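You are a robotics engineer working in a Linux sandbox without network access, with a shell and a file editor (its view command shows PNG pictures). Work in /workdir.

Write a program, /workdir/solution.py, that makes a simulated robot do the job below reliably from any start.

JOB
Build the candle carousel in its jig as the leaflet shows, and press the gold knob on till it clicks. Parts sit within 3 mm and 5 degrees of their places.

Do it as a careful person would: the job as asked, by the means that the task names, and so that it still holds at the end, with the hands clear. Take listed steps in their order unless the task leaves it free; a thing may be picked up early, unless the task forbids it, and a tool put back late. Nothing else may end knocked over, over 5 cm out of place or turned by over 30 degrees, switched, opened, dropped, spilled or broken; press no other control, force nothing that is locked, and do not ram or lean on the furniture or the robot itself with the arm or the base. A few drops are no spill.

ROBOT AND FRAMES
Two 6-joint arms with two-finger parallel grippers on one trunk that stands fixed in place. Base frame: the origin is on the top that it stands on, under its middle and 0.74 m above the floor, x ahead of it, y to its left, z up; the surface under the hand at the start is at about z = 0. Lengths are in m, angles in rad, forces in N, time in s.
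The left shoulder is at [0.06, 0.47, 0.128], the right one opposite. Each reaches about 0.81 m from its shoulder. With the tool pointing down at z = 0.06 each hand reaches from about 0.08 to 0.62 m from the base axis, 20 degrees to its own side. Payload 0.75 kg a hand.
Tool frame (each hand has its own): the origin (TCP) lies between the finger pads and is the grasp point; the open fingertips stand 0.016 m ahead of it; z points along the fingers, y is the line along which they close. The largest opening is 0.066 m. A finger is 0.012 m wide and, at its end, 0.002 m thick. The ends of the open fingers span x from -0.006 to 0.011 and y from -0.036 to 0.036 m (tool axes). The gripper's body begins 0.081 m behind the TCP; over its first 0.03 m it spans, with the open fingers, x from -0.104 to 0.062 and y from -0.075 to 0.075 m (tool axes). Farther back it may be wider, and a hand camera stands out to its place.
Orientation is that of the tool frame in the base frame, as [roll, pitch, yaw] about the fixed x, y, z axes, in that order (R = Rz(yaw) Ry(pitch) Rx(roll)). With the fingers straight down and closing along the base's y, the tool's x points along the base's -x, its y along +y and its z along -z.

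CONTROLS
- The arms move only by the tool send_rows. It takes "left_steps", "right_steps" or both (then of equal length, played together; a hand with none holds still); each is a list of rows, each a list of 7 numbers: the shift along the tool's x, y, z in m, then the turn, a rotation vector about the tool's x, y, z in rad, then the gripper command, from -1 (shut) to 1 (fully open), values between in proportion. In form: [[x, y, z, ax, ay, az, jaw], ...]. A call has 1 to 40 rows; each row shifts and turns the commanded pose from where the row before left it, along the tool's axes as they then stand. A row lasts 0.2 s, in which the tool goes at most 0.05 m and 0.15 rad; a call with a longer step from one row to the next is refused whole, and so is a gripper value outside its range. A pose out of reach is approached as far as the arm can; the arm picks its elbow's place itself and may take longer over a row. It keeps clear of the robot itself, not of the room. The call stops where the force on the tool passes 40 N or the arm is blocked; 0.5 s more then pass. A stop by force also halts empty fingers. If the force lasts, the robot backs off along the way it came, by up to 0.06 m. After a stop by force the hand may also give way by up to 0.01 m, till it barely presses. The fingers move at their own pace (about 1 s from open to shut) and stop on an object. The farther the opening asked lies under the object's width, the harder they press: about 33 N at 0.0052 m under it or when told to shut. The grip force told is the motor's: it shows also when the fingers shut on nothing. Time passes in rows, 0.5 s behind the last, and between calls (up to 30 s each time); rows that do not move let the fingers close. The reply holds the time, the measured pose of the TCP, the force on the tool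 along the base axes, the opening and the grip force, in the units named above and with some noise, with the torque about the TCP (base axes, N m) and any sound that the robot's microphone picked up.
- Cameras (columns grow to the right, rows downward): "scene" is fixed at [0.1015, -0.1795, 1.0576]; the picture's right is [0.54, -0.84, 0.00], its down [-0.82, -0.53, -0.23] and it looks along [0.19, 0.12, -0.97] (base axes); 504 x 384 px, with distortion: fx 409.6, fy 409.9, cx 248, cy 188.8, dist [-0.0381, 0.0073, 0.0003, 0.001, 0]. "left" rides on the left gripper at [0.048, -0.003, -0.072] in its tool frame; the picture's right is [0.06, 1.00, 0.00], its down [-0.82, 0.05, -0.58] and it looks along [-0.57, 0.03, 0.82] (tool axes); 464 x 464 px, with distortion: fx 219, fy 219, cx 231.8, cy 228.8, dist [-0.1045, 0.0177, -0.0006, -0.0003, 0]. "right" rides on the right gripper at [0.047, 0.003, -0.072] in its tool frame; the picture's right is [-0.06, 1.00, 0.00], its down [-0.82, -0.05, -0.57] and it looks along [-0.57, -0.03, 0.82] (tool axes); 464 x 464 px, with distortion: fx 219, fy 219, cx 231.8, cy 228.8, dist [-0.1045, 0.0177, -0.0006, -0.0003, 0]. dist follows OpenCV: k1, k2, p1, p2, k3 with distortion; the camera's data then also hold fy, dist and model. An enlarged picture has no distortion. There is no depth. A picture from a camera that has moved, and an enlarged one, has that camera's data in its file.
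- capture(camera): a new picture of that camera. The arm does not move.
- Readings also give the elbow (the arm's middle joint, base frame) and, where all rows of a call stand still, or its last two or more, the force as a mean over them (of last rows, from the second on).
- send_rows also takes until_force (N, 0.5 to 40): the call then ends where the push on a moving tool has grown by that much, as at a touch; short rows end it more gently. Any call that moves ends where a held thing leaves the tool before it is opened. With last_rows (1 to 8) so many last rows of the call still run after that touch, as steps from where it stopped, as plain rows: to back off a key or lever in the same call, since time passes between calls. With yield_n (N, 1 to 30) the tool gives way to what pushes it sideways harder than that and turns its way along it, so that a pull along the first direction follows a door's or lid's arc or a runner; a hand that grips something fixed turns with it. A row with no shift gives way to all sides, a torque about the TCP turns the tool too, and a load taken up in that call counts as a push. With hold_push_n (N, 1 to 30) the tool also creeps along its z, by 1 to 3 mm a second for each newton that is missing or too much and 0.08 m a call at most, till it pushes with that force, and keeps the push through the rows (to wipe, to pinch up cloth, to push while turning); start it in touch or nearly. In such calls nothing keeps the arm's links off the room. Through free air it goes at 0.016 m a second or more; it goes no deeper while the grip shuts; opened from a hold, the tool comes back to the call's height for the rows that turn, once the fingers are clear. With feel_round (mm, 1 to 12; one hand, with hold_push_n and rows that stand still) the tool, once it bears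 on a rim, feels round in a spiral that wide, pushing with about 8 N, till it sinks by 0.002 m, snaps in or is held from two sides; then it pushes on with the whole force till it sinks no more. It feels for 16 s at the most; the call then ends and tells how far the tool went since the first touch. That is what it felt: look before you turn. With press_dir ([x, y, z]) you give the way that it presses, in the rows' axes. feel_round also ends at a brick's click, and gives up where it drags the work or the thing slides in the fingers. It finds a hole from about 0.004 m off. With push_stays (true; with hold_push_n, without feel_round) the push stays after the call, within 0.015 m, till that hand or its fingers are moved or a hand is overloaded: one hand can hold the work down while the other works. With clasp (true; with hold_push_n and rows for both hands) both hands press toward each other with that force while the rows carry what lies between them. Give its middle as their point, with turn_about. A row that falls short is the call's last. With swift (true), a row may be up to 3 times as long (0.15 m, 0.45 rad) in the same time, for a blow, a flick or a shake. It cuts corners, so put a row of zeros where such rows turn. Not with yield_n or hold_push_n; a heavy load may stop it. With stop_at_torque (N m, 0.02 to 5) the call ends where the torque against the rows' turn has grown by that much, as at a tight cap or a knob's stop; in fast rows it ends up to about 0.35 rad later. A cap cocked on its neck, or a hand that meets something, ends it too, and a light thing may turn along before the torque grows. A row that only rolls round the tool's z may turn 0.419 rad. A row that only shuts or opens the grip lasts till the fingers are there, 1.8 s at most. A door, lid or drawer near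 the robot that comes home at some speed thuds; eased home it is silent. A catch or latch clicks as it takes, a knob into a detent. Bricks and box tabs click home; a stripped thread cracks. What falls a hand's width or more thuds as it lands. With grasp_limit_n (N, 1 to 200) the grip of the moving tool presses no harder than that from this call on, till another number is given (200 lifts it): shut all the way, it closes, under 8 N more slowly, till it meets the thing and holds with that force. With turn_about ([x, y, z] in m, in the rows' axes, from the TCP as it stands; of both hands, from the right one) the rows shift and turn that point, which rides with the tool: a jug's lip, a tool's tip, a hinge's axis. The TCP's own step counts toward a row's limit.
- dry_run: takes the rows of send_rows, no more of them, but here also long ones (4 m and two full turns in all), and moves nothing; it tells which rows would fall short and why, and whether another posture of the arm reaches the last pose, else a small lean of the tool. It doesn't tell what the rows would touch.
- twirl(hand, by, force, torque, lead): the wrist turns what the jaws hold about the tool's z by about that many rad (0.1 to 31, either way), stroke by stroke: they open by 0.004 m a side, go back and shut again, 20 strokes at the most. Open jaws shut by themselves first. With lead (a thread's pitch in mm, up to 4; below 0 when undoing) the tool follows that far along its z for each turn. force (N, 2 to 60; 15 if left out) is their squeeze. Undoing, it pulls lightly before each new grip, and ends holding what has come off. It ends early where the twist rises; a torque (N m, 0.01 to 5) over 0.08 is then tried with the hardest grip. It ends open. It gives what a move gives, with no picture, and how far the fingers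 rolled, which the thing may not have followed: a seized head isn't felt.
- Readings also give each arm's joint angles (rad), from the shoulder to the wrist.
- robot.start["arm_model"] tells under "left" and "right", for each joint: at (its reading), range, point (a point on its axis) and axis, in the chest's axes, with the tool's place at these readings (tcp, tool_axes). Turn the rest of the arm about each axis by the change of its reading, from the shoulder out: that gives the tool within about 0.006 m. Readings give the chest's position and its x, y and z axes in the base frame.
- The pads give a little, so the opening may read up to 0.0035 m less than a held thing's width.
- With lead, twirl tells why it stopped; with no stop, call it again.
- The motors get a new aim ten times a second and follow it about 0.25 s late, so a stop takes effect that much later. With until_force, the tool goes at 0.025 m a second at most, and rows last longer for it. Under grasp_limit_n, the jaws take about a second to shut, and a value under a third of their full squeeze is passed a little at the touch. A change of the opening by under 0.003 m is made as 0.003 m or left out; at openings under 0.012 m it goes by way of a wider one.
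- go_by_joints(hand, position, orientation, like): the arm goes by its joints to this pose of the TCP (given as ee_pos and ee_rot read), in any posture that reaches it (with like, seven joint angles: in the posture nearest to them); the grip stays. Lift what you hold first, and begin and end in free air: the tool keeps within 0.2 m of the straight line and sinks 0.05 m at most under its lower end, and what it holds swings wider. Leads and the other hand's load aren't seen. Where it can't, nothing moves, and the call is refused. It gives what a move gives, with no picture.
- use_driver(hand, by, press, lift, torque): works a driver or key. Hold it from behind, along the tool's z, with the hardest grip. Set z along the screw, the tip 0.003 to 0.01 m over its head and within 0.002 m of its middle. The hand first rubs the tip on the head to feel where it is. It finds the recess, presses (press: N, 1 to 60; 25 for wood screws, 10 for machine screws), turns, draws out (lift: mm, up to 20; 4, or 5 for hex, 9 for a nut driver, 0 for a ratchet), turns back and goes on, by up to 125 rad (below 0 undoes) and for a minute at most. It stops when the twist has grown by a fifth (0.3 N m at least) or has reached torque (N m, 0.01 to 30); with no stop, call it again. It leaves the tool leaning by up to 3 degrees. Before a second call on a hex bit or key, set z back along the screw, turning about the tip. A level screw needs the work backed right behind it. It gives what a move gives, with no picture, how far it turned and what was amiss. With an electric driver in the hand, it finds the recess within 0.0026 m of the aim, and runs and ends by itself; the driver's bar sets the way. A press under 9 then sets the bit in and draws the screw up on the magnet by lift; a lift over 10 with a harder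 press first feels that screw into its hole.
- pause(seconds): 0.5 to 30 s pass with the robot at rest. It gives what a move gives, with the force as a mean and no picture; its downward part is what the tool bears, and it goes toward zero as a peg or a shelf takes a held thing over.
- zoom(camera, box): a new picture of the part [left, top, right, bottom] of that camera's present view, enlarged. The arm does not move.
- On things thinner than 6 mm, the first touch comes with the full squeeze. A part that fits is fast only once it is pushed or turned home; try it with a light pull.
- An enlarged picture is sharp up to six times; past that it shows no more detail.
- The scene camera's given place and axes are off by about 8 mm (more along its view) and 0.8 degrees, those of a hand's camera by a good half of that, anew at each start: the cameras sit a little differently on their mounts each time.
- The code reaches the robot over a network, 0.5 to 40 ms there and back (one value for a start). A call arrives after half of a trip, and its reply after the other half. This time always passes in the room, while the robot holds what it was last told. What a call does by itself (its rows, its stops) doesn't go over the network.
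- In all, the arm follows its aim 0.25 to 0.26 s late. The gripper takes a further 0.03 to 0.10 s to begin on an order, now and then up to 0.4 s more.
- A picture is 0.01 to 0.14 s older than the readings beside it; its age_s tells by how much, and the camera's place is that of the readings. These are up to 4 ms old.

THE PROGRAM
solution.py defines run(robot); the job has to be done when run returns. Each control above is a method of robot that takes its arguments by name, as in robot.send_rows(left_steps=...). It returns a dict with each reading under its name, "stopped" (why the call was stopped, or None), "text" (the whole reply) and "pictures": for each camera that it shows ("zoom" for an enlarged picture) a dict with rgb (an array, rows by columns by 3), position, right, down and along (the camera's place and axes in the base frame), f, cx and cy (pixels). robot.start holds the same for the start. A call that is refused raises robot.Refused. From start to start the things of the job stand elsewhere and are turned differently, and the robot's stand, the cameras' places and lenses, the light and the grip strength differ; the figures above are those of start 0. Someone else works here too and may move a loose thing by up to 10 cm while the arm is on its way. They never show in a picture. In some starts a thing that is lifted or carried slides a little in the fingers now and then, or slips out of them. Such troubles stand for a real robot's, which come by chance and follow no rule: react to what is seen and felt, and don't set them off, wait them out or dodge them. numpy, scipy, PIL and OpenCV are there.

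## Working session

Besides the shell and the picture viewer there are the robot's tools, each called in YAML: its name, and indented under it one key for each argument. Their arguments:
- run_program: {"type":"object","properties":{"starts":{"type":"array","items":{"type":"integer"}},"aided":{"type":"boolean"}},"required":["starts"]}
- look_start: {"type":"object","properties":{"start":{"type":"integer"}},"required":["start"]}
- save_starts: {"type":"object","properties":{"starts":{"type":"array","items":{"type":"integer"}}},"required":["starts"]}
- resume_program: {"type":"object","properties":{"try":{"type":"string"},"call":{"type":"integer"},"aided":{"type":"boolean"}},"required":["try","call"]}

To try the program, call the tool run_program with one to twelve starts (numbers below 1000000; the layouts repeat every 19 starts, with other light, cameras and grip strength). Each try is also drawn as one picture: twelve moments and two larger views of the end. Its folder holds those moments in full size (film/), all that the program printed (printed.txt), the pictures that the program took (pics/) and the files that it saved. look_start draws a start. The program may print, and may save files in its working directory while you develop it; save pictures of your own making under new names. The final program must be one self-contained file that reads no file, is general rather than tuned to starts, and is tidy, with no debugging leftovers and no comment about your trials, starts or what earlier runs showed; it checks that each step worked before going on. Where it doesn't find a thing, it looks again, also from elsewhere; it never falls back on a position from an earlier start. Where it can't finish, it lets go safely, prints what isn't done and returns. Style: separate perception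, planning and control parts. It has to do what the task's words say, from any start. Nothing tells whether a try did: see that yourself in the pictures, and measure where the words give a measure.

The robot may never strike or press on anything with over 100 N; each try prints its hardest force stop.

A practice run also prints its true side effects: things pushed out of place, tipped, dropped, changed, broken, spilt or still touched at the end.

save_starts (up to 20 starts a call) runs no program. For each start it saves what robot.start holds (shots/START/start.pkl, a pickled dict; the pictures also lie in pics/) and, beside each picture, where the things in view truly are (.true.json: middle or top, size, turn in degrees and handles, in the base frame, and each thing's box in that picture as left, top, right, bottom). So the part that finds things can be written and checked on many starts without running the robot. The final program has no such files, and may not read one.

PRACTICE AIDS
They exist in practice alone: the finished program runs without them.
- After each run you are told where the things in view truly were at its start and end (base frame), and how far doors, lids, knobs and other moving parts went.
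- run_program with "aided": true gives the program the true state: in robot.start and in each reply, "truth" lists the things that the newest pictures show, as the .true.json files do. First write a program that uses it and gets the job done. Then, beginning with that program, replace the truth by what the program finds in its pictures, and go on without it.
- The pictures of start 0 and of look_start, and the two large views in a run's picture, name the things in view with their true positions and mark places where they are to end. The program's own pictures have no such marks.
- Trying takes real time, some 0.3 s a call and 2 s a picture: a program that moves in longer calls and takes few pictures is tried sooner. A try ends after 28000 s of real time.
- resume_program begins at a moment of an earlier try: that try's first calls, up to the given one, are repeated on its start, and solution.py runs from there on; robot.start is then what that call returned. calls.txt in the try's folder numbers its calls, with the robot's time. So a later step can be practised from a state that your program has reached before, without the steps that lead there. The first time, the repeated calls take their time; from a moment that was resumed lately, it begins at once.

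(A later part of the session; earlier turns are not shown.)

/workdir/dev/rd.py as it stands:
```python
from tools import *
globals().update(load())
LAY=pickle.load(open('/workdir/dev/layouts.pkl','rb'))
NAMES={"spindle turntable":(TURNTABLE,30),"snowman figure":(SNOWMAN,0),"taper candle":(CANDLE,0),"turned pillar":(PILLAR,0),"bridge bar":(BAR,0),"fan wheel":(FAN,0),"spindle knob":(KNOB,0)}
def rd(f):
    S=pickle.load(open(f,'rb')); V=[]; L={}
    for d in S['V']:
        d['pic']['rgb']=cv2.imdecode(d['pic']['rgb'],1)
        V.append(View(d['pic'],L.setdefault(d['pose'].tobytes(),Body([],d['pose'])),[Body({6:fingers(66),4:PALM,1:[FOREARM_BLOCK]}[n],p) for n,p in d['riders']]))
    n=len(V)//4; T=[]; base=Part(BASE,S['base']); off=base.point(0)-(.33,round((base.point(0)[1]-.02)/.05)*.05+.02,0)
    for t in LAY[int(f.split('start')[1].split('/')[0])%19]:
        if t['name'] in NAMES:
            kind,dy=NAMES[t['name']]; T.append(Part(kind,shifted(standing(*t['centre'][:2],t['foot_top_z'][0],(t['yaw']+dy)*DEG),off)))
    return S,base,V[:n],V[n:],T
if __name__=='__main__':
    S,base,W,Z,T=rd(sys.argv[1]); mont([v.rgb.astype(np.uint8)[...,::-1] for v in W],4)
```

run_program:
  starts: [57,58,59,60,61,62,63,64,65,66]

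```text
start 57: the program did not end by itself; ended at 181 s after 109 calls; force stops 0; side effects: none; picture: runs/034_start57/film.png
truly, at the start (base frame, m): spindle turntable middle [0.285, 0.243, 0.089], turned -144.0 degrees; snowman figure middle [0.509, 0.026, 0.028], turned -11.0 degrees; snowman figure middle [0.475, -0.105, 0.028], turned -14.0 degrees; snowman figure middle [0.263, 0.069, 0.028], turned -56.0 degrees; taper candle middle [0.46, -0.272, 0.038], turned -90.0 degrees; taper candle middle [0.46, -0.327, 0.038], turned -90.0 degrees; taper candle middle [0.46, -0.382, 0.038], turned -90.0 degrees; taper candle middle [0.46, -0.437, 0.038], turned -90.0 degrees; turned pillar middle [0.385, 0.093, 0.082], turned -90.0 degrees; turned pillar middle [0.385, 0.027, 0.082], turned -90.0 degrees; bridge bar middle [0.448, 0.226, 0.006], turned 49.0 degrees; fan wheel middle [0.161, -0.322, 0.013], turned -86.0 degrees; spindle knob middle [0.154, -0.149, 0.018], turned 63.0 degrees; carousel base middle [0.33, -0.13, 0.024], turned -90.0 degrees; ball knob middle [0.352, 0.335, 0.01], turned 0.0 degrees; ball knob middle [0.296, 0.335, 0.01], turned 0.0 degrees
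truly, at the end (base frame, m): spindle turntable middle [0.285, 0.243, 0.089], turned -144.0 degrees; snowman figure middle [0.509, 0.026, 0.028], turned -11.0 degrees; snowman figure middle [0.475, -0.105, 0.028], turned -14.0 degrees; snowman figure middle [0.263, 0.069, 0.028], turned -56.0 degrees; taper candle middle [0.46, -0.272, 0.038], turned -90.0 degrees; taper candle middle [0.46, -0.327, 0.038], turned -90.0 degrees; taper candle middle [0.46, -0.382, 0.038], turned -90.0 degrees; taper candle middle [0.46, -0.437, 0.038], turned -90.0 degrees; turned pillar middle [0.385, 0.093, 0.082], turned -90.0 degrees; turned pillar middle [0.385, 0.027, 0.082], turned -90.0 degrees; bridge bar middle [0.448, 0.226, 0.006], turned 49.0 degrees; fan wheel middle [0.161, -0.322, 0.013], turned -86.0 degrees; spindle knob middle [0.154, -0.149, 0.018], turned 63.0 degrees; square top frame middle [0.3, 0.46, 0.017], turned -90.0 degrees; ball knob middle [0.352, 0.335, 0.01], turned 0.0 degrees; ball knob middle [0.296, 0.335, 0.01], turned 0.0 degrees

start 58: the program ran to its end; ended at 477 s after 269 calls; force stops 0; side effects: carousel snowman1 is still touched; picture: runs/034_start58/film.png
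truly, at the start (base frame, m): spindle turntable middle [0.348, 0.397, 0.089], turned 91.0 degrees; snowman figure middle [0.404, 0.3, 0.028], turned -46.0 degrees; snowman figure middle [0.151, 0.069, 0.028], turned -35.0 degrees; snowman figure middle [0.49, -0.071, 0.028], turned -41.0 degrees; taper candle middle [0.46, -0.122, 0.038], turned -90.0 degrees; taper candle middle [0.46, -0.177, 0.038], turned -90.0 degrees; taper candle middle [0.46, -0.232, 0.038], turned -90.0 degrees; taper candle middle [0.46, -0.287, 0.038], turned -90.0 degrees; turned pillar middle [0.385, 0.243, 0.082], turned -90.0 degrees; turned pillar middle [0.385, 0.177, 0.082], turned -90.0 degrees; bridge bar middle [0.132, 0.232, 0.006], turned -92.0 degrees; fan wheel middle [0.192, -0.249, 0.013], turned 151.0 degrees; spindle knob middle [0.537, -0.007, 0.018], turned 115.0 degrees; carousel base middle [0.33, 0.02, 0.024], turned -90.0 degrees; ball knob middle [0.296, 0.485, 0.01], turned 0.0 degrees; ball knob middle [0.352, 0.485, 0.01], turned 0.0 degrees
truly, at the end (base frame, m): spindle turntable middle [0.33, 0.02, 0.115], turned -7.0 degrees; snowman figure middle [0.404, 0.3, 0.028], turned -46.0 degrees; snowman figure middle [0.151, 0.069, 0.073], turned -35.0 degrees; snowman figure middle [0.49, -0.071, 0.028], turned -41.0 degrees; turned pillar middle [0.385, 0.243, 0.082], turned -90.0 degrees; turned pillar middle [0.385, 0.177, 0.082], turned -90.0 degrees; bridge bar middle [0.132, 0.232, 0.006], turned -92.0 degrees; fan wheel middle [0.192, -0.249, 0.013], turned 151.0 degrees; spindle knob middle [0.537, -0.007, 0.018], turned 115.0 degrees; carousel base middle [0.33, 0.02, 0.024], turned -90.0 degrees; carousel leaflet middle [0.679, 0.02, 0.133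], turned -90.0 degrees; ball knob middle [0.24, 0.485, 0.01], turned 0.0 degrees; ball knob middle [0.296, 0.485, 0.01], turned 0.0 degrees
~~~~~~~~^^^^^^
  File "solution.py", line 2819, in new
    try: r = old(self, *a, **k)
             ~~~^^^^^^^^^^^^^^^
  File "solution.py", line 2391, in watch
    glance.fit([part.pose] + slid, doubts, expect, favour=0.12 if part.fallen else 0.03)
    ~~~~~~~~~~^^^^^^^^^^^^^^^^^^^^^^^^^^^^^^^^^^^^^^^^^^^^^^^^^^^^^^^^^^^^^^^^^^^^^^^^^^
TypeError: _gf() got an unexpected keyword argument 'favour'

start 59: the program ran to its end; ended at 343 s after 210 calls; force stops 0; side effects: carousel snowman0 is still touched; picture: runs/034_start59/film.png
truly, at the start (base frame, m): spindle turntable middle [0.124, -0.016, 0.089], turned 31.0 degrees; snowman figure middle [0.282, 0.163, 0.028], turned 33.0 degrees; snowman figure middle [0.318, 0.252, 0.028], turned 74.0 degrees; snowman figure middle [0.182, 0.156, 0.028], turned 19.0 degrees; taper candle middle [0.46, -0.172, 0.038], turned -90.0 degrees; taper candle middle [0.46, -0.227, 0.038], turned -90.0 degrees; taper candle middle [0.46, -0.282, 0.038], turned -90.0 degrees; taper candle middle [0.46, -0.337, 0.038], turned -90.0 degrees; turned pillar middle [0.385, 0.193, 0.082], turned -90.0 degrees; turned pillar middle [0.385, 0.127, 0.082], turned -90.0 degrees; bridge bar middle [0.515, 0.222, 0.006], turned 115.0 degrees; fan wheel middle [0.283, -0.298, 0.013], turned -136.0 degrees; spindle knob middle [0.527, 0.003, 0.018], turned -47.0 degrees; carousel base middle [0.33, -0.03, 0.024], turned -90.0 degrees; ball knob middle [0.352, 0.435, 0.01], turned 0.0 degrees; ball knob middle [0.296, 0.435, 0.01], turned 0.0 degrees
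truly, at the end (base frame, m): spindle turntable middle [0.33, -0.03, 0.115], turned -8.0 degrees; snowman figure middle [0.281, 0.163, 0.072], turned 33.0 degrees; snowman figure middle [0.318, 0.252, 0.028], turned 74.0 degrees; snowman figure middle [0.182, 0.156, 0.028], turned 19.0 degrees; taper candle middle [0.46, -0.172, 0.038], turned -90.0 degrees; taper candle middle [0.46, -0.227, 0.038], turned -90.0 degrees; taper candle middle [0.46, -0.282, 0.038], turned -90.0 degrees; taper candle middle [0.46, -0.337, 0.038], turned -90.0 degrees; turned pillar middle [0.385, 0.193, 0.082], turned -90.0 degrees; turned pillar middle [0.385, 0.127, 0.082], turned -90.0 degrees; bridge bar middle [0.515, 0.222, 0.006], turned 115.0 degrees; fan wheel middle [0.283, -0.298, 0.013], turned -136.0 degrees; spindle knob middle [0.527, 0.003, 0.018], turned -47.0 degrees; carousel base middle [0.33, -0.03, 0.024], turned -90.0 degrees; ball knob middle [0.296, 0.435, 0.01], turned 0.0 degrees; ball knob middle [0.24, 0.435, 0.01], turned 0.0 degrees
~~~~~~~~^^^^^^
  File "solution.py", line 2819, in new
    try: r = old(self, *a, **k)
             ~~~^^^^^^^^^^^^^^^
  File "solution.py", line 2391, in watch
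    glance.fit([part.pose] + slid, doubts, expect, favour=0.12 if part.fallen else 0.03)
    ~~~~~~~~~~^^^^^^^^^^^^^^^^^^^^^^^^^^^^^^^^^^^^^^^^^^^^^^^^^^^^^^^^^^^^^^^^^^^^^^^^^^
TypeError: _gf() got an unexpected keyword argument 'favour'

start 60: the program ran to its end; ended at 338 s after 193 calls; force stops 0; side effects: carousel snowman2 is still touched; picture: runs/034_start60/film.png
truly, at the start (base frame, m): spindle turntable middle [0.498, 0.001, 0.089], turned -57.0 degrees; snowman figure middle [0.371, 0.423, 0.028], turned -50.0 degrees; snowman figure middle [0.362, 0.365, 0.028], turned -26.0 degrees; snowman figure middle [0.076, 0.143, 0.028], turned 106.0 degrees; taper candle middle [0.46, -0.122, 0.038], turned -90.0 degrees; taper candle middle [0.46, -0.177, 0.038], turned -90.0 degrees; taper candle middle [0.46, -0.232, 0.038], turned -90.0 degrees; taper candle middle [0.46, -0.287, 0.038], turned -90.0 degrees; turned pillar middle [0.385, 0.243, 0.082], turned -90.0 degrees; turned pillar middle [0.385, 0.177, 0.082], turned -90.0 degrees; bridge bar middle [0.513, 0.259, 0.006], turned -88.0 degrees; fan wheel middle [0.173, -0.187, 0.013], turned 158.0 degrees; spindle knob middle [0.526, -0.346, 0.018], turned -73.0 degrees; carousel base middle [0.33, 0.02, 0.024], turned -90.0 degrees; carousel leaflet middle [0.679, 0.02, 0.133], turned -90.0 degrees; ball knob middle [0.352, 0.485, 0.01], turned 0.0 degrees
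truly, at the end (base frame, m): spindle turntable middle [0.33, 0.02, 0.115], turned -45.0 degrees; snowman figure middle [0.371, 0.423, 0.028], turned -50.0 degrees; snowman figure middle [0.362, 0.365, 0.028], turned -26.0 degrees; snowman figure middle [0.079, 0.143, 0.073], turned 106.0 degrees; taper candle middle [0.46, -0.122, 0.038], turned -90.0 degrees; taper candle middle [0.46, -0.177, 0.038], turned -90.0 degrees; taper candle middle [0.46, -0.232, 0.038], turned -90.0 degrees; taper candle middle [0.46, -0.287, 0.038], turned -90.0 degrees; turned pillar middle [0.385, 0.243, 0.082], turned -90.0 degrees; turned pillar middle [0.385, 0.177, 0.082], turned -90.0 degrees; bridge bar middle [0.513, 0.259, 0.006], turned -88.0 degrees; fan wheel middle [0.173, -0.187, 0.013], turned 158.0 degrees; spindle knob middle [0.526, -0.346, 0.018], turned -73.0 degrees; carousel base middle [0.33, 0.02, 0.024], turned -90.0 degrees; ball knob middle [0.296, 0.485, 0.01], turned 0.0 degrees; ball knob middle [0.24, 0.485, 0.01], turned 0.0 degrees
~~~~~~~~^^^^^^
  File "solution.py", line 2819, in new
    try: r = old(self, *a, **k)
             ~~~^^^^^^^^^^^^^^^
  File "solution.py", line 2391, in watch
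    glance.fit([part.pose] + slid, doubts, expect, favour=0.12 if part.fallen else 0.03)
    ~~~~~~~~~~^^^^^^^^^^^^^^^^^^^^^^^^^^^^^^^^^^^^^^^^^^^^^^^^^^^^^^^^^^^^^^^^^^^^^^^^^^
TypeError: _gf() got an unexpected keyword argument 'favour'

start 61: the program ran to its end; ended at 305 s after 178 calls; force stops 0; side effects: carousel snowman1 is still touched; picture: runs/034_start61/film.png
truly, at the start (base frame, m): spindle turntable middle [0.111, -0.172, 0.089], turned -161.0 degrees; snowman figure middle [0.263, 0.14, 0.028], turned -45.0 degrees; snowman figure middle [0.295, 0.089, 0.028], turned -119.0 degrees; snowman figure middle [0.089, -0.064, 0.028], turned 42.0 degrees; taper candle middle [0.46, -0.322, 0.038], turned -90.0 degrees; taper candle middle [0.46, -0.377, 0.038], turned -90.0 degrees; taper candle middle [0.46, -0.432, 0.038], turned -90.0 degrees; taper candle middle [0.46, -0.487, 0.038], turned -90.0 degrees; turned pillar middle [0.385, 0.043, 0.082], turned -90.0 degrees; turned pillar middle [0.385, -0.023, 0.082], turned -90.0 degrees; bridge bar middle [0.506, -0.155, 0.006], turned -64.0 degrees; fan wheel middle [0.298, -0.491, 0.013], turned -100.0 degrees; spindle knob middle [0.197, -0.27, 0.018], turned 63.0 degrees; tin roof middle [0.465, 0.41, 0.035], turned -90.0 degrees; square top frame middle [0.3, 0.41, 0.017], turned -90.0 degrees; lantern base middle [0.32, 0.61, 0.015], turned -90.0 degrees
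truly, at the end (base frame, m): spindle turntable middle [0.33, -0.18, 0.115], turned 98.0 degrees; snowman figure middle [0.263, 0.14, 0.028], turned -45.0 degrees; snowman figure middle [0.296, 0.089, 0.074], turned -119.0 degrees; snowman figure middle [0.089, -0.064, 0.028], turned 42.0 degrees; taper candle middle [0.46, -0.322, 0.038], turned -90.0 degrees; taper candle middle [0.46, -0.377, 0.038], turned -90.0 degrees; taper candle middle [0.46, -0.432, 0.038], turned -90.0 degrees; taper candle middle [0.46, -0.487, 0.038], turned -90.0 degrees; turned pillar middle [0.385, 0.043, 0.082], turned -90.0 degrees; turned pillar middle [0.385, -0.023, 0.082], turned -90.0 degrees; bridge bar middle [0.506, -0.155, 0.006], turned -64.0 degrees; fan wheel middle [0.298, -0.491, 0.013], turned -100.0 degrees; spindle knob middle [0.197, -0.27, 0.018], turned 63.0 degrees; ball knob middle [0.296, 0.285, 0.01], turned 0.0 degrees; ball knob middle [0.24, 0.285, 0.01], turned 0.0 degrees; ball knob middle [0.352, 0.285, 0.01], turned 0.0 degrees
~~~~~~~~^^^^^^
  File "solution.py", line 2819, in new
    try: r = old(self, *a, **k)
             ~~~^^^^^^^^^^^^^^^
  File "solution.py", line 2391, in watch
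    glance.fit([part.pose] + slid, doubts, expect, favour=0.12 if part.fallen else 0.03)
    ~~~~~~~~~~^^^^^^^^^^^^^^^^^^^^^^^^^^^^^^^^^^^^^^^^^^^^^^^^^^^^^^^^^^^^^^^^^^^^^^^^^^
TypeError: _gf() got an unexpected keyword argument 'favour'

start 62: the program ran to its end; ended at 325 s after 192 calls; force stops 0; side effects: carousel snowman2 is still touched; picture: runs/034_start62/film.png
truly, at the start (base frame, m): spindle turntable middle [0.127, 0.152, 0.089], turned 92.0 degrees; snowman figure middle [0.325, 0.197, 0.028], turned 121.0 degrees; snowman figure middle [0.459, 0.303, 0.028], turned 57.0 degrees; snowman figure middle [0.486, -0.053, 0.028], turned -96.0 degrees; taper candle middle [0.46, -0.122, 0.038], turned -90.0 degrees; taper candle middle [0.46, -0.177, 0.038], turned -90.0 degrees; taper candle middle [0.46, -0.232, 0.038], turned -90.0 degrees; taper candle middle [0.46, -0.287, 0.038], turned -90.0 degrees; turned pillar middle [0.385, 0.243, 0.082], turned -90.0 degrees; turned pillar middle [0.385, 0.177, 0.082], turned -90.0 degrees; bridge bar middle [0.337, 0.375, 0.006], turned 159.0 degrees; fan wheel middle [0.169, -0.207, 0.013], turned 118.0 degrees; spindle knob middle [0.484, 0.158, 0.018], turned 111.0 degrees; carousel base middle [0.33, 0.02, 0.024], turned -90.0 degrees; carousel leaflet middle [0.643, -0.044, 0.133], turned -90.0 degrees; ball knob middle [0.352, 0.485, 0.01], turned 0.0 degrees
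truly, at the end (base frame, m): spindle turntable middle [0.33, 0.02, 0.115], turned 30.0 degrees; snowman figure middle [0.325, 0.197, 0.028], turned 121.0 degrees; snowman figure middle [0.459, 0.303, 0.028], turned 57.0 degrees; snowman figure middle [0.488, -0.054, 0.073], turned -91.0 degrees; taper candle middle [0.46, -0.122, 0.038], turned -90.0 degrees; taper candle middle [0.46, -0.177, 0.038], turned -90.0 degrees; taper candle middle [0.46, -0.232, 0.038], turned -90.0 degrees; taper candle middle [0.46, -0.287, 0.038], turned -90.0 degrees; turned pillar middle [0.385, 0.243, 0.082], turned -90.0 degrees; turned pillar middle [0.385, 0.177, 0.082], turned -90.0 degrees; bridge bar middle [0.337, 0.375, 0.006], turned 159.0 degrees; fan wheel middle [0.169, -0.207, 0.013], turned 118.0 degrees; spindle knob middle [0.484, 0.158, 0.018], turned 111.0 degrees; carousel leaflet middle [0.643, -0.044, 0.133], turned -90.0 degrees; carousel base middle [0.33, 0.02, 0.024], turned -90.0 degrees
~~~~~~~~^^^^^^
  File "solution.py", line 2819, in new
    try: r = old(self, *a, **k)
             ~~~^^^^^^^^^^^^^^^
  File "solution.py", line 2391, in watch
    glance.fit([part.pose] + slid, doubts, expect, favour=0.12 if part.fallen else 0.03)
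    ~~~~~~~~~~^^^^^^^^^^^^^^^^^^^^^^^^^^^^^^^^^^^^^^^^^^^^^^^^^^^^^^^^^^^^^^^^^^^^^^^^^^
TypeError: _gf() got an unexpected keyword argument 'favour'

start 63: the program ran to its end; ended at 335 s after 177 calls; force stops 0; side effects: carousel snowman1 is still touched; picture: runs/034_start63/film.png
truly, at the start (base frame, m): spindle turntable middle [0.218, 0.183, 0.089], turned 5.0 degrees; snowman figure middle [0.51, 0.243, 0.028], turned 35.0 degrees; snowman figure middle [0.122, -0.061, 0.028], turned 167.0 degrees; snowman figure middle [0.539, 0.125, 0.028], turned -121.0 degrees; taper candle middle [0.46, -0.172, 0.038], turned -90.0 degrees; taper candle middle [0.46, -0.227, 0.038], turned -90.0 degrees; taper candle middle [0.46, -0.282, 0.038], turned -90.0 degrees; taper candle middle [0.46, -0.337, 0.038], turned -90.0 degrees; turned pillar middle [0.385, 0.193, 0.082], turned -90.0 degrees; turned pillar middle [0.385, 0.127, 0.082], turned -90.0 degrees; bridge bar middle [0.442, 0.333, 0.006], turned -151.0 degrees; fan wheel middle [0.238, -0.267, 0.013], turned 38.0 degrees; spindle knob middle [0.503, -0.077, 0.018], turned -145.0 degrees; carousel base middle [0.33, -0.03, 0.024], turned -90.0 degrees; ball knob middle [0.296, 0.435, 0.01], turned 0.0 degrees; ball knob middle [0.352, 0.435, 0.01], turned 0.0 degrees
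truly, at the end (base frame, m): spindle turntable middle [0.33, -0.03, 0.115], turned -29.0 degrees; snowman figure middle [0.51, 0.243, 0.028], turned 35.0 degrees; snowman figure middle [0.123, -0.063, 0.073], turned 167.0 degrees; snowman figure middle [0.539, 0.125, 0.028], turned -121.0 degrees; taper candle middle [0.46, -0.172, 0.038], turned -90.0 degrees; taper candle middle [0.46, -0.227, 0.038], turned -90.0 degrees; taper candle middle [0.46, -0.282, 0.038], turned -90.0 degrees; taper candle middle [0.46, -0.337, 0.038], turned -90.0 degrees; turned pillar middle [0.385, 0.193, 0.082], turned -90.0 degrees; turned pillar middle [0.385, 0.127, 0.082], turned -90.0 degrees; bridge bar middle [0.442, 0.333, 0.006], turned -151.0 degrees; fan wheel middle [0.238, -0.267, 0.013], turned 38.0 degrees; spindle knob middle [0.503, -0.077, 0.018], turned -145.0 degrees; carousel base middle [0.33, -0.03, 0.024], turned -90.0 degrees; ball knob middle [0.352, 0.435, 0.01], turned 0.0 degrees; ball knob middle [0.408, 0.435, 0.01], turned 0.0 degrees
~~~~~~~~^^^^^^
  File "solution.py", line 2819, in new
    try: r = old(self, *a, **k)
             ~~~^^^^^^^^^^^^^^^
  File "solution.py", line 2391, in watch
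    glance.fit([part.pose] + slid, doubts, expect, favour=0.12 if part.fallen else 0.03)
    ~~~~~~~~~~^^^^^^^^^^^^^^^^^^^^^^^^^^^^^^^^^^^^^^^^^^^^^^^^^^^^^^^^^^^^^^^^^^^^^^^^^^
TypeError: _gf() got an unexpected keyword argument 'favour'

start 64: the program ran to its end; ended at 338 s after 177 calls; force stops 0; side effects: carousel snowman2 is still touched; picture: runs/034_start64/film.png
truly, at the start (base frame, m): spindle turntable middle [0.39, 0.247, 0.089], turned -72.0 degrees; snowman figure middle [0.133, -0.037, 0.028], turned 124.0 degrees; snowman figure middle [0.173, -0.107, 0.028], turned -123.0 degrees; snowman figure middle [0.206, 0.266, 0.028], turned 128.0 degrees; taper candle middle [0.46, -0.222, 0.038], turned -90.0 degrees; taper candle middle [0.46, -0.277, 0.038], turned -90.0 degrees; taper candle middle [0.46, -0.332, 0.038], turned -90.0 degrees; taper candle middle [0.46, -0.387, 0.038], turned -90.0 degrees; turned pillar middle [0.385, 0.143, 0.082], turned -90.0 degrees; turned pillar middle [0.385, 0.077, 0.082], turned -90.0 degrees; bridge bar middle [0.522, 0.139, 0.006], turned 99.0 degrees; fan wheel middle [0.249, -0.355, 0.013], turned -28.0 degrees; spindle knob middle [0.477, -0.126, 0.018], turned 62.0 degrees; carousel base middle [0.33, -0.08, 0.024], turned -90.0 degrees; ball knob middle [0.296, 0.385, 0.01], turned 0.0 degrees; ball knob middle [0.352, 0.385, 0.01], turned 0.0 degrees
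truly, at the end (base frame, m): spindle turntable middle [0.33, -0.08, 0.115], turned -7.0 degrees; snowman figure middle [0.173, -0.107, 0.028], turned -123.0 degrees; snowman figure middle [0.206, 0.267, 0.073], turned 128.0 degrees; taper candle middle [0.46, -0.222, 0.038], turned -90.0 degrees; taper candle middle [0.46, -0.277, 0.038], turned -90.0 degrees; taper candle middle [0.46, -0.332, 0.038], turned -90.0 degrees; taper candle middle [0.46, -0.387, 0.038], turned -90.0 degrees; turned pillar middle [0.385, 0.143, 0.082], turned -90.0 degrees; turned pillar middle [0.385, 0.077, 0.082], turned -90.0 degrees; bridge bar middle [0.522, 0.139, 0.006], turned 99.0 degrees; fan wheel middle [0.249, -0.355, 0.013], turned -28.0 degrees; spindle knob middle [0.477, -0.126, 0.018], turned 62.0 degrees; ball knob middle [0.24, 0.385, 0.01], turned 0.0 degrees; ball knob middle [0.296, 0.385, 0.01], turned 0.0 degrees; ball knob middle [0.352, 0.385, 0.01], turned 0.0 degrees; ball knob middle [0.408, 0.385, 0.01], turned 0.0 degrees
~~~~~~~~^^^^^^
  File "solution.py", line 2819, in new
    try: r = old(self, *a, **k)
             ~~~^^^^^^^^^^^^^^^
  File "solution.py", line 2391, in watch
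    glance.fit([part.pose] + slid, doubts, expect, favour=0.12 if part.fallen else 0.03)
    ~~~~~~~~~~^^^^^^^^^^^^^^^^^^^^^^^^^^^^^^^^^^^^^^^^^^^^^^^^^^^^^^^^^^^^^^^^^^^^^^^^^^
TypeError: _gf() got an unexpected keyword argument 'favour'

start 65: the program ran to its end; ended at 339 s after 178 calls; force stops 0; side effects: carousel snowman1 is still touched; picture: runs/034_start65/film.png
truly, at the start (base frame, m): spindle turntable middle [0.123, 0.229, 0.089], turned -110.0 degrees; snowman figure middle [0.165, -0.013, 0.028], turned -41.0 degrees; snowman figure middle [0.481, 0.012, 0.028], turned 162.0 degrees; snowman figure middle [0.117, 0.102, 0.028], turned 17.0 degrees; taper candle middle [0.46, -0.122, 0.038], turned -90.0 degrees; taper candle middle [0.46, -0.177, 0.038], turned -90.0 degrees; taper candle middle [0.46, -0.232, 0.038], turned -90.0 degrees; taper candle middle [0.46, -0.287, 0.038], turned -90.0 degrees; turned pillar middle [0.385, 0.243, 0.082], turned -90.0 degrees; turned pillar middle [0.385, 0.177, 0.082], turned -90.0 degrees; bridge bar middle [0.301, 0.326, 0.006], turned -98.0 degrees; fan wheel middle [0.27, -0.218, 0.013], turned -73.0 degrees; spindle knob middle [0.401, -0.332, 0.018], turned 10.0 degrees; carousel base middle [0.33, 0.02, 0.024], turned -90.0 degrees; carousel leaflet middle [0.675, 0.019, 0.133], turned -89.0 degrees; ball knob middle [0.352, 0.485, 0.01], turned 0.0 degrees
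truly, at the end (base frame, m): spindle turntable middle [0.33, 0.02, 0.115], turned 18.0 degrees; snowman figure middle [0.165, -0.013, 0.028], turned -41.0 degrees; snowman figure middle [0.481, 0.012, 0.074], turned 162.0 degrees; snowman figure middle [0.117, 0.102, 0.028], turned 17.0 degrees; taper candle middle [0.46, -0.122, 0.038], turned -90.0 degrees; taper candle middle [0.46, -0.177, 0.038], turned -90.0 degrees; taper candle middle [0.46, -0.232, 0.038], turned -90.0 degrees; turned pillar middle [0.385, 0.243, 0.082], turned -90.0 degrees; turned pillar middle [0.385, 0.177, 0.082], turned -90.0 degrees; bridge bar middle [0.301, 0.326, 0.006], turned -98.0 degrees; fan wheel middle [0.27, -0.218, 0.013], turned -73.0 degrees; spindle knob middle [0.401, -0.332, 0.018], turned 10.0 degrees; carousel base middle [0.33, 0.02, 0.024], turned -90.0 degrees; carousel leaflet middle [0.675, 0.019, 0.133], turned -89.0 degrees
~~~~~~~~^^^^^^
  File "solution.py", line 2819, in new
    try: r = old(self, *a, **k)
             ~~~^^^^^^^^^^^^^^^
  File "solution.py", line 2391, in watch
    glance.fit([part.pose] + slid, doubts, expect, favour=0.12 if part.fallen else 0.03)
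    ~~~~~~~~~~^^^^^^^^^^^^^^^^^^^^^^^^^^^^^^^^^^^^^^^^^^^^^^^^^^^^^^^^^^^^^^^^^^^^^^^^^^
TypeError: _gf() got an unexpected keyword argument 'favour'

start 66: the program ran to its end; ended at 346 s after 204 calls; force stops 0; side effects: carousel snowman2 is still touched; picture: runs/034_start66/film.png
truly, at the start (base frame, m): spindle turntable middle [0.279, 0.198, 0.089], turned 76.0 degrees; snowman figure middle [0.134, 0.191, 0.028], turned -109.0 degrees; snowman figure middle [0.12, 0.132, 0.028], turned -149.0 degrees; snowman figure middle [0.476, 0.009, 0.028], turned 158.0 degrees; taper candle middle [0.46, -0.122, 0.038], turned -90.0 degrees; taper candle middle [0.46, -0.177, 0.038], turned -90.0 degrees; taper candle middle [0.46, -0.232, 0.038], turned -90.0 degrees; taper candle middle [0.46, -0.287, 0.038], turned -90.0 degrees; turned pillar middle [0.385, 0.243, 0.082], turned -90.0 degrees; turned pillar middle [0.385, 0.177, 0.082], turned -90.0 degrees; bridge bar middle [0.476, 0.391, 0.006], turned -29.0 degrees; fan wheel middle [0.264, -0.221, 0.013], turned 29.0 degrees; spindle knob middle [0.434, 0.155, 0.018], turned 144.0 degrees; carousel base middle [0.33, 0.02, 0.024], turned -90.0 degrees; carousel leaflet middle [0.65, 0.02, 0.133], turned -86.0 degrees; ball knob middle [0.296, 0.485, 0.01], turned 0.0 degrees
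truly, at the end (base frame, m): spindle turntable middle [0.33, 0.02, 0.115], turned -52.0 degrees; snowman figure middle [0.134, 0.191, 0.028], turned -109.0 degrees; snowman figure middle [0.12, 0.132, 0.028], turned -149.0 degrees; snowman figure middle [0.476, 0.009, 0.071], turned 158.0 degrees; taper candle middle [0.46, -0.122, 0.038], turned -90.0 degrees; taper candle middle [0.46, -0.177, 0.038], turned -90.0 degrees; taper candle middle [0.46, -0.232, 0.038], turned -90.0 degrees; taper candle middle [0.46, -0.287, 0.038], turned -90.0 degrees; turned pillar middle [0.385, 0.243, 0.082], turned -90.0 degrees; turned pillar middle [0.385, 0.177, 0.082], turned -90.0 degrees; bridge bar middle [0.476, 0.391, 0.006], turned -29.0 degrees; fan wheel middle [0.264, -0.221, 0.013], turned 29.0 degrees; spindle knob middle [0.182, 0.03, 0.018], turned -30.0 degrees; carousel base middle [0.33, 0.02, 0.024], turned -90.0 degrees; carousel leaflet middle [0.65, 0.02, 0.133], turned -86.0 degrees
~~~~~~~~^^^^^^
  File "solution.py", line 2819, in new
    try: r = old(self, *a, **k)
             ~~~^^^^^^^^^^^^^^^
  File "solution.py", line 2391, in watch
    glance.fit([part.pose] + slid, doubts, expect, favour=0.12 if part.fallen else 0.03)
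    ~~~~~~~~~~^^^^^^^^^^^^^^^^^^^^^^^^^^^^^^^^^^^^^^^^^^^^^^^^^^^^^^^^^^^^^^^^^^^^^^^^^^
TypeError: _gf() got an unexpected keyword argument 'favour'
```

```bash
cd /workdir; cat dev/lg.py; ls runs | tail -15; tail -30 runs/034_start57/log.txt; cat runs/034_start57/printed.txt | tail -20; ls runs/034_start57
```

```text
# ---- logging hooks
import traceback
def _wrap(cls, name, before=None, after=None):
    old = getattr(cls, name)
    def new(self, *a, **k):
        x = before(self, *a, **k) if before else None
        try: r = old(self, *a, **k)
        except Trouble as e:
            if not getattr(e, "told", 0):
                e.told = 1; print("!!!!!", e, "@", "/".join(f.name for f in traceback.extract_tb(e.__traceback__) if f.name not in ("new", "_s", "_c")), f"call {CALLS[0]}")
            raise
        if after: after(self, r, x, *a, **k)
        return r
    setattr(cls, name, new)
CALLS = [0]; BENCH = []
def _cnt(s, *a, **k): CALLS[0] += 1
_wrap(Link, "call", _cnt)
def _T(): return f"t={BENCH[0].link.reply['t']:.0f} call {CALLS[0]}"
def _P(p): return f"{p.kind.name} {p.point(0)/MM} lean {lean_of(p.pose)/DEG:.1f} yaw {yaw_of(p.pose)/DEG:.0f} sup {p.support:.2f}{' seated' if p.seat else ''}"
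_wrap(Bench, "__init__", None, lambda s, r, x, *a: BENCH.append(s))
_wrap(Bench, "calibrate", None, lambda s, r, x: print("calibrated", _T(), _P(s.base)))
_wrap(Fitter, "make", lambda s, m: print("=====", m.part.kind.name, m.hand.side, type(m.seat).__name__, m.part.point(0)/MM, "->", m.seat.pose[:3, 3]/MM, f"open {m.opening/MM:.0f} grip {apply(inverse(m.part.pose) @ m.tool, PAD)[2]/MM:.0f}/{180-lean_of(inverse(m.part.pose) @ m.tool)/DEG:.0f} tilt {180-lean_of(m.tool)/DEG:.0f} merit {m.merit:.1f}", _T()))
_wrap(Fitter, "grasp", None, lambda s, r, x, h, *a: print("gripped", f"{h.opening/MM:.1f}", _T()))
_wrap(Watcher, "inspect", lambda s, h, p, r: p.pose, lambda s, r, x, h, p, reach: print("inspect", _P(p), "moved", f"{apart(p.kind, x, p.pose)/MM:.1f}"))
def _w(s, r, x, h, seat=None, helper=None):
    p = h.held; d = apart(p.kind, x, h.in_hand) / MM
    if d > 6: print("slid", f"{d:.1f}", twist_between(x, h.in_hand) / doubt(1, 1))
    print("watch", f"{p.support:.2f} d={d:.1f}", (np.array(seat.offset(p)) / MM, f"lean {lean_of(inverse(seat.pose) @ p.pose)/DEG:.1f}") if seat else p.point(0) / MM, f"w={h.opening/MM:.1f} fz={h.force[2]:.1f}", "" if helper or not seat else "nohelp", _T())
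_wrap(Watcher, "watch", lambda s, h, *a: h.in_hand, _w)
_gfit = Glance.fit
def _gf(s, starts, doubts, *a):
    _gfit(s, starts, doubts, *a)
    if sys._getframe(1).f_code.co_name == "confirm":
        seat = sys._getframe(1).f_locals["seat"]; print("confirm", f"{s.part.support:.2f}", np.array(seat.offset(s.part)) / MM, f"lean {lean_of(inverse(seat.pose) @ s.part.pose)/DEG:.1f}", _T())
Glance.fit = _gf
def _tk(s, r, x):
    print("stock", len(s.wide), "views", f"cpu {time.process_time()-x:.0f}", _T())
    for p in s.bench.things:
        if p.kind is not RACK: print("    ", _P(p))
def _tk0(s):
    if KEEP:
        pickle.dump(dict(base=s.bench.base.pose, arms=[(h.arm.errors, h.arm.given_mount) for h in s.bench.hands], things=[(p.kind.name, p.pose, p.seat is not None) for p in s.bench.things],
          V=[dict(pic={k: (cv2.imencode('.png', x)[1] if k == 'rgb' else x) for k, x in v.pic.items()}, pose=v.lens.pose, riders=[(len(r.solids), r.pose) for r in v.riders]) for v in s.wide + s.close]), open(f"round{CALLS[0]:04d}.pkl", "wb"))
    return time.process_time()
KEEP = True
_wrap(Stocktaking, "take", _tk0, _tk)
for _n in ("run", "go_on", "push"):
    _wrap(Approach, _n, None, lambda s, r, x, goal, *a, _n=_n: print("   ", _n, r if r is False else "", f"short {s.short_of(goal)/MM:.1f} miss {s.miss(goal, [PAD])/MM:.1f} load {s.load():.1f}"))
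for _n in ("clear", "put_away", "back_out", "release", "withdraw", "press", "set_down"):
    _wrap(Fitter, _n, lambda s, h, *a, _n=_n, **k: print(">", _n, h.side, _T()))
for _c_, _n in ((Planner, "move"), (Planner, "move_aside"), (Job, "plan"), (Scout, "survey"), (Bench, "park")):
    _wrap(_c_, _n, lambda *a: time.process_time(), lambda s, r, x, *a, _n=_n: time.process_time() - x > 8 and print("slow", _n, f"{time.process_time()-x:.0f}"))
for _c_, _n in ((Job, "build"), (Scout, "survey"), (Bench, "calibrate")):
    def _mk(old):
        def new(self):
            try: return old(self)
            except (ValueError, IndexError): print("!!!!! BUG", traceback.format_exc()); raise
        return new
    setattr(_c_, _n, _mk(getattr(_c_, _n)))
_run = run
def run(robot):
    try: _run(robot)
    except BaseException:
        print(traceback.format_exc()); builtins.print(traceback.format_exc()[-400:])
    finally:
        print("CPU", f"{time.process_time():.0f}", _T()); save()
032_start8
033_start10
033_start3
033_start5
033_start8
034_start57
034_start58
034_start59
034_start60
034_start61
034_start62
034_start63
034_start64
034_start65
034_start66
  fit 1 fit_base: lens 0.87 [ 10.09 -15.86   3.7    2.59   1.1    0.34]; base 0.87
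  fit 2 fit_base: lens 0.97 [  5.82 -15.99  -1.17   1.86   1.1    0.01]; base 0.97
  fit 3 study_base: lens 0.96 [-1.11 -0.78  0.31  0.23 -0.13  0.07]; base 0.96
  fit 4 study_fingers: lens 0.94 [-0.5   0.03 -0.06 -0.06 -0.15  0.14]; fingers 0.94
  fit 5 study_base: lens 0.95 [ 0.08 -0.04 -0.65 -0.05 -0.05 -0.02]; base 0.95
  fit 6 study_fingers: lens 0.84 [-0.05 -0.9  -0.09 -0.09  0.01  0.5 ]; fingers 0.84
  fit 7 study_base: lens 0.89 [ 0.02 -0.49 -0.42  0.08  0.   -0.09]; base 0.89
  fit 8 study_fingers: lens 0.91 [-0.18  0.42  0.07  0.03  0.    0.14]; fingers 0.91
  fit 9 study_base: lens 0.98 [ 0.37  0.2  -0.28 -0.06  0.09 -0.08]; base 0.98
  fit 10 study_base: lens 0.93 [-0.54 -0.35 -0.06  0.13 -0.03  0.01]; base 0.93
  fit 11 study_base: lens 0.94 [ 0.58 -0.32 -1.26  0.07  0.12 -0.11]; base 0.94
  fit 12 fit_base: lens 0.87 [-13.4   10.25  -0.72  -2.89   0.83  -3.06]; base 0.87
  fit 13 study_base: lens 0.97 [-1.11 -0.79 -0.08  0.1  -0.15 -0.02]; base 0.97
  fit 14 study_fingers: lens 0.97 [ 0.13  0.2   0.18 -0.15  0.12 -0.01]; fingers 0.97
  fit 15 study_base: lens 0.95 [-0.28 -0.81  0.16  0.09 -0.13  0.06]; base 0.95
  fit 16 study_fingers: lens 0.70 [ 0.86  0.13 -0.45 -0.12  0.5   0.49]; fingers 0.70
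  fit 17 study_base: lens 0.94 [-0.55 -0.55  0.2   0.18 -0.08 -0.02]; base 0.94
  fit 18 study_fingers: lens 0.90 [ 0.11  0.21  0.24  0.    0.09 -0.05]; fingers 0.90
  fit 19 study_base: lens 0.92 [-1.24  0.34 -0.27 -0.17 -0.27  0.  ]; base 0.92
  fit 20 study_base: lens 0.94 [ 0.59  0.49  0.03 -0.06  0.01 -0.  ]; base 0.94
  fit 21 study_base: lens 0.94 [-0.59  0.14 -0.02  0.09 -0.19 -0.  ]; base 0.94
calibrated t=120 call 56 base [ 326.36 -130.57    0.  ] lean 0.0 yaw 0 sup 0.94
calls.txt
film
film.png
fit001.jpg
fit002.jpg
fit003.jpg
fit004.jpg
fit005.jpg
fit006.jpg
fit007.jpg
fit008.jpg
fit009.jpg
fit010.jpg
fit011.jpg
fit012.jpg
fit013.jpg
fit014.jpg
fit015.jpg
fit016.jpg
fit017.jpg
fit018.jpg
fit019.jpg
fit020.jpg
fit021.jpg
log.txt
pics
printed.txt
round0109.pkl
solution.py
```

```bash
cd /workdir; tail -5 runs/034_start57/calls.txt; cat runs/034_start57/printed.txt; ls -la --time-style=full-iso runs/034_start57 | tail -8; ls -la --time-style=full-iso runs/034_start58 | tail -8;  tail -20 runs/034_start58/log.txt; cat dev/a1.py; cat dev/dbg.py; free -m
```

```text
105 175.2 s capture
106 175.2 s zoom
107 175.3 s zoom
108 175.3 s zoom
109 181.1 s send_rows
-rw-r--r--  1 agent agent    73511 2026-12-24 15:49:21.903426158 +0000 fit019.jpg
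-rw-r--r--  1 agent agent    69592 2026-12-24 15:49:27.136042120 +0000 fit020.jpg
-rw-r--r--  1 agent agent    67264 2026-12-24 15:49:31.185511643 +0000 fit021.jpg
-rw-r--r--  1 agent agent     1799 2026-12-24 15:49:35.195086996 +0000 log.txt
drwxr-xr-x  2 agent agent     4096 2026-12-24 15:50:23.653902975 +0000 pics
-rw-r--r--  1 agent agent        0 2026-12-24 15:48:10.464323981 +0000 printed.txt
-rw-r--r--  1 agent agent 11125254 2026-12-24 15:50:31.659084460 +0000 round0109.pkl
-rw-r--r--  1 agent agent   145855 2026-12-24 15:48:10.033293367 +0000 solution.py
-rw-r--r--  1 agent agent     9962 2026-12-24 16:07:16.911039316 +0000 log.txt
drwxr-xr-x  2 agent agent    16384 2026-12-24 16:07:16.095039352 +0000 pics
-rw-r--r--  1 agent agent      401 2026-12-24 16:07:16.911039316 +0000 printed.txt
-rw-r--r--  1 agent agent 10341111 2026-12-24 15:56:19.359068845 +0000 round0109.pkl
-rw-r--r--  1 agent agent 16512266 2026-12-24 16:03:00.871050814 +0000 round0141.pkl
-rw-r--r--  1 agent agent 10192690 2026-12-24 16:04:56.355045628 +0000 round0198.pkl
-rw-r--r--  1 agent agent   109912 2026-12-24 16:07:16.916096873 +0000 sends.pkl
-rw-r--r--  1 agent agent   145855 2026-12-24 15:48:26.872908136 +0000 solution.py
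    self.fitter.make(move)
    ~~~~~~~~~~~~~~~~^^^^^^
  File "solution.py", line 2819, in new
    try: r = old(self, *a, **k)
             ~~~^^^^^^^^^^^^^^^
  File "solution.py", line 2452, in make
    self.lift(hand, part.heights[0] + lift_of(part.kind))
    ~~~~~~~~~^^^^^^^^^^^^^^^^^^^^^^^^^^^^^^^^^^^^^^^^^^^^
  File "solution.py", line 2502, in lift
    self.watcher.watch(hand)
    ~~~~~~~~~~~~~~~~~~^^^^^^
  File "solution.py", line 2819, in new
    try: r = old(self, *a, **k)
             ~~~^^^^^^^^^^^^^^^
  File "solution.py", line 2391, in watch
    glance.fit([part.pose] + slid, doubts, expect, favour=0.12 if part.fallen else 0.03)
    ~~~~~~~~~~^^^^^^^^^^^^^^^^^^^^^^^^^^^^^^^^^^^^^^^^^^^^^^^^^^^^^^^^^^^^^^^^^^^^^^^^^^
TypeError: _gf() got an unexpected keyword argument 'favour'

CPU 194 t=477 call 269
from rd import *
import sim0 as sim
def bench_of(f):
    S,base,W,Z,T=rd(f); b=Bench(sim.Fake(0))
    for h,(e,m) in zip(b.hands,S['arms']): h.arm.given_mount=m; h.arm.assume(e)
    b.base=base; b.things.append(base); return b,W,Z,T
for f in sys.argv[1:] if __name__=='__main__' else ():
    b,W,Z,T=bench_of(f); t=time.time(); Stocktaking(b,W,Z).take()
    print(f,f'{time.time()-t:.0f}s',' '.join(f"{p.kind.name[:2]}{p.support:.2f}/"+(f"{min(norm(p.point(0)-q.point(0)) for q in T if q.kind is p.kind)/MM:.0f}/{lean_of(p.pose)/DEG:.0f}" if p.kind in KIT else '') for p in b.things if p.kind is not RACK), flush=True)
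# ---- development hooks
import pickle, time, sys
np.set_printoptions(precision=2, suppress=True, linewidth=200)
_fit, _N, DUMP = fit, [0], False
def _dump(d):
    pickle.dump(d, open(f'fit{d["n"]:03d}.pkl', 'wb'))
def _overlay(view, traces):
    im = view.rgb.astype(np.uint8)[..., ::-1].copy()
    for t in traces:
        if t.view is view:
            t.update(); ok = t.met() & (t.weight > .1)
            for p, o in zip(t.pixels, ok):
                cv2.circle(im, tuple(int(x) for x in p * 16), 12, (255, 120, 0) if o else (255, 0, 255), -1, cv2.LINE_AA, 4)
    return im
def fit(views, scene, doubts, reaches, anchors=(), expected=None):
    before = {b: b.pose for b in doubts}
    traces = _fit(views, scene, doubts, reaches, anchors, expected)
    if reaches[-1] <= 2:
        _N[0] += 1
        name = lambda b: b.kind.name if hasattr(b, "kind") else "fingers" if b.solids else "lens"
        print(f"  fit {_N[0]} {sys._getframe(1).f_code.co_name}:", "; ".join(
            f"{name(b)} {b.support:.2f}" + (f" {twist_between((expected or before).get(b, before[b]), b.pose) / doubt(1, 1)}" if b in doubts else "") for b in [*doubts, *anchors]))
        cv2.imwrite(f"fit{_N[0]:03d}.jpg", np.hstack([cv2.resize(_overlay(v, traces), (464, 464)) for v in views]), [1, 88])
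        if DUMP: _dump(dict(n=_N[0], views=[dict(pic={k: (cv2.imencode('.png', x)[1] if k == 'rgb' else x) for k, x in v.pic.items()}, lens=id(v.lens), pose=v.lens.pose, riders=[(r.solids is PALM, len(r.solids), r.solids[0].corners[0, 1], r.pose) for r in v.riders]) for v in views],
                         scene=[(name(b), b.pose, b in doubts, b in anchors) for b in scene]))
    return traces
_vinit = View.__init__
def _vi(self, picture, lens, riders=()):
    _vinit(self, picture, lens, riders); self.pic = picture
View.__init__ = _vi
SENDS=[]
_send=Hand.send
def _s(self,commands,**o):
    q0,c0,t0=self.joints,self.command,self.link.reply["t"]
    try: _send(self,commands,**o)
    finally: SENDS.append(dict(side=self.side,q0=q0,c0=c0,t0=t0,cmds=np.array(commands),c=self.command,q=self.joints,t=self.link.reply["t"],by=sys._getframe(1).f_code.co_name,held=self.held and self.held.kind.name,w=self.opening,g=self.link.reply[self.side+"_grasp_force"],f=self.link.reply[self.side+"_ft_force"]))
Hand.send=_s
def save():
    pickle.dump(SENDS, open("sends.pkl", "wb"))
NAMES = {"spindle turntable": (TURNTABLE, 30), "snowman figure": (SNOWMAN, 0), "taper candle": (CANDLE, 0), "turned pillar": (PILLAR, 0),
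         "bridge bar": (BAR, 0), "fan wheel": (FAN, 0), "spindle knob": (KNOB, 0)}
import builtins
_log = open("log.txt", "w", buffering=1)
def print(*a, **k): builtins.print(*a, **k, file=_log)
def truth_parts(bench, truth):
    for t in truth:
        if t["name"] in NAMES:
            kind, dy = NAMES[t["name"]]
            p = Part(kind, standing(*t["centre"][:2], t["foot_top_z"][0], (t["yaw"] + dy) * DEG))
            p.pose=shifted(p.pose,bench.base.point(0)-(.33,round((bench.base.point(0)[1]-.02)/.05)*.05+.02,0))
            if not any(o.kind is kind and norm(o.point(0) - p.point(0)) < .012 for o in bench.things):
                bench.things.append(p)
                if kind in (CANDLE, PILLAR): bench.things.append(Part(RACK, standing(*p.pose[:2,3], 0, 90 * DEG)))
    bench.surveyed = True
def truth_of(reply):
    t = reply["truth"]
    return t["things"] if isinstance(t, dict) else t

_call=Link.call
def _c(self,name,**a):
    r=_call(self,name,**a)
    if r.get("heard"): print("HEARD",r["heard"])
    return r
Link.call=_c
               total        used        free      shared  buff/cache   available
Mem:            3984         358        3583          13         273        3626
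Swap:              0           0           0
```

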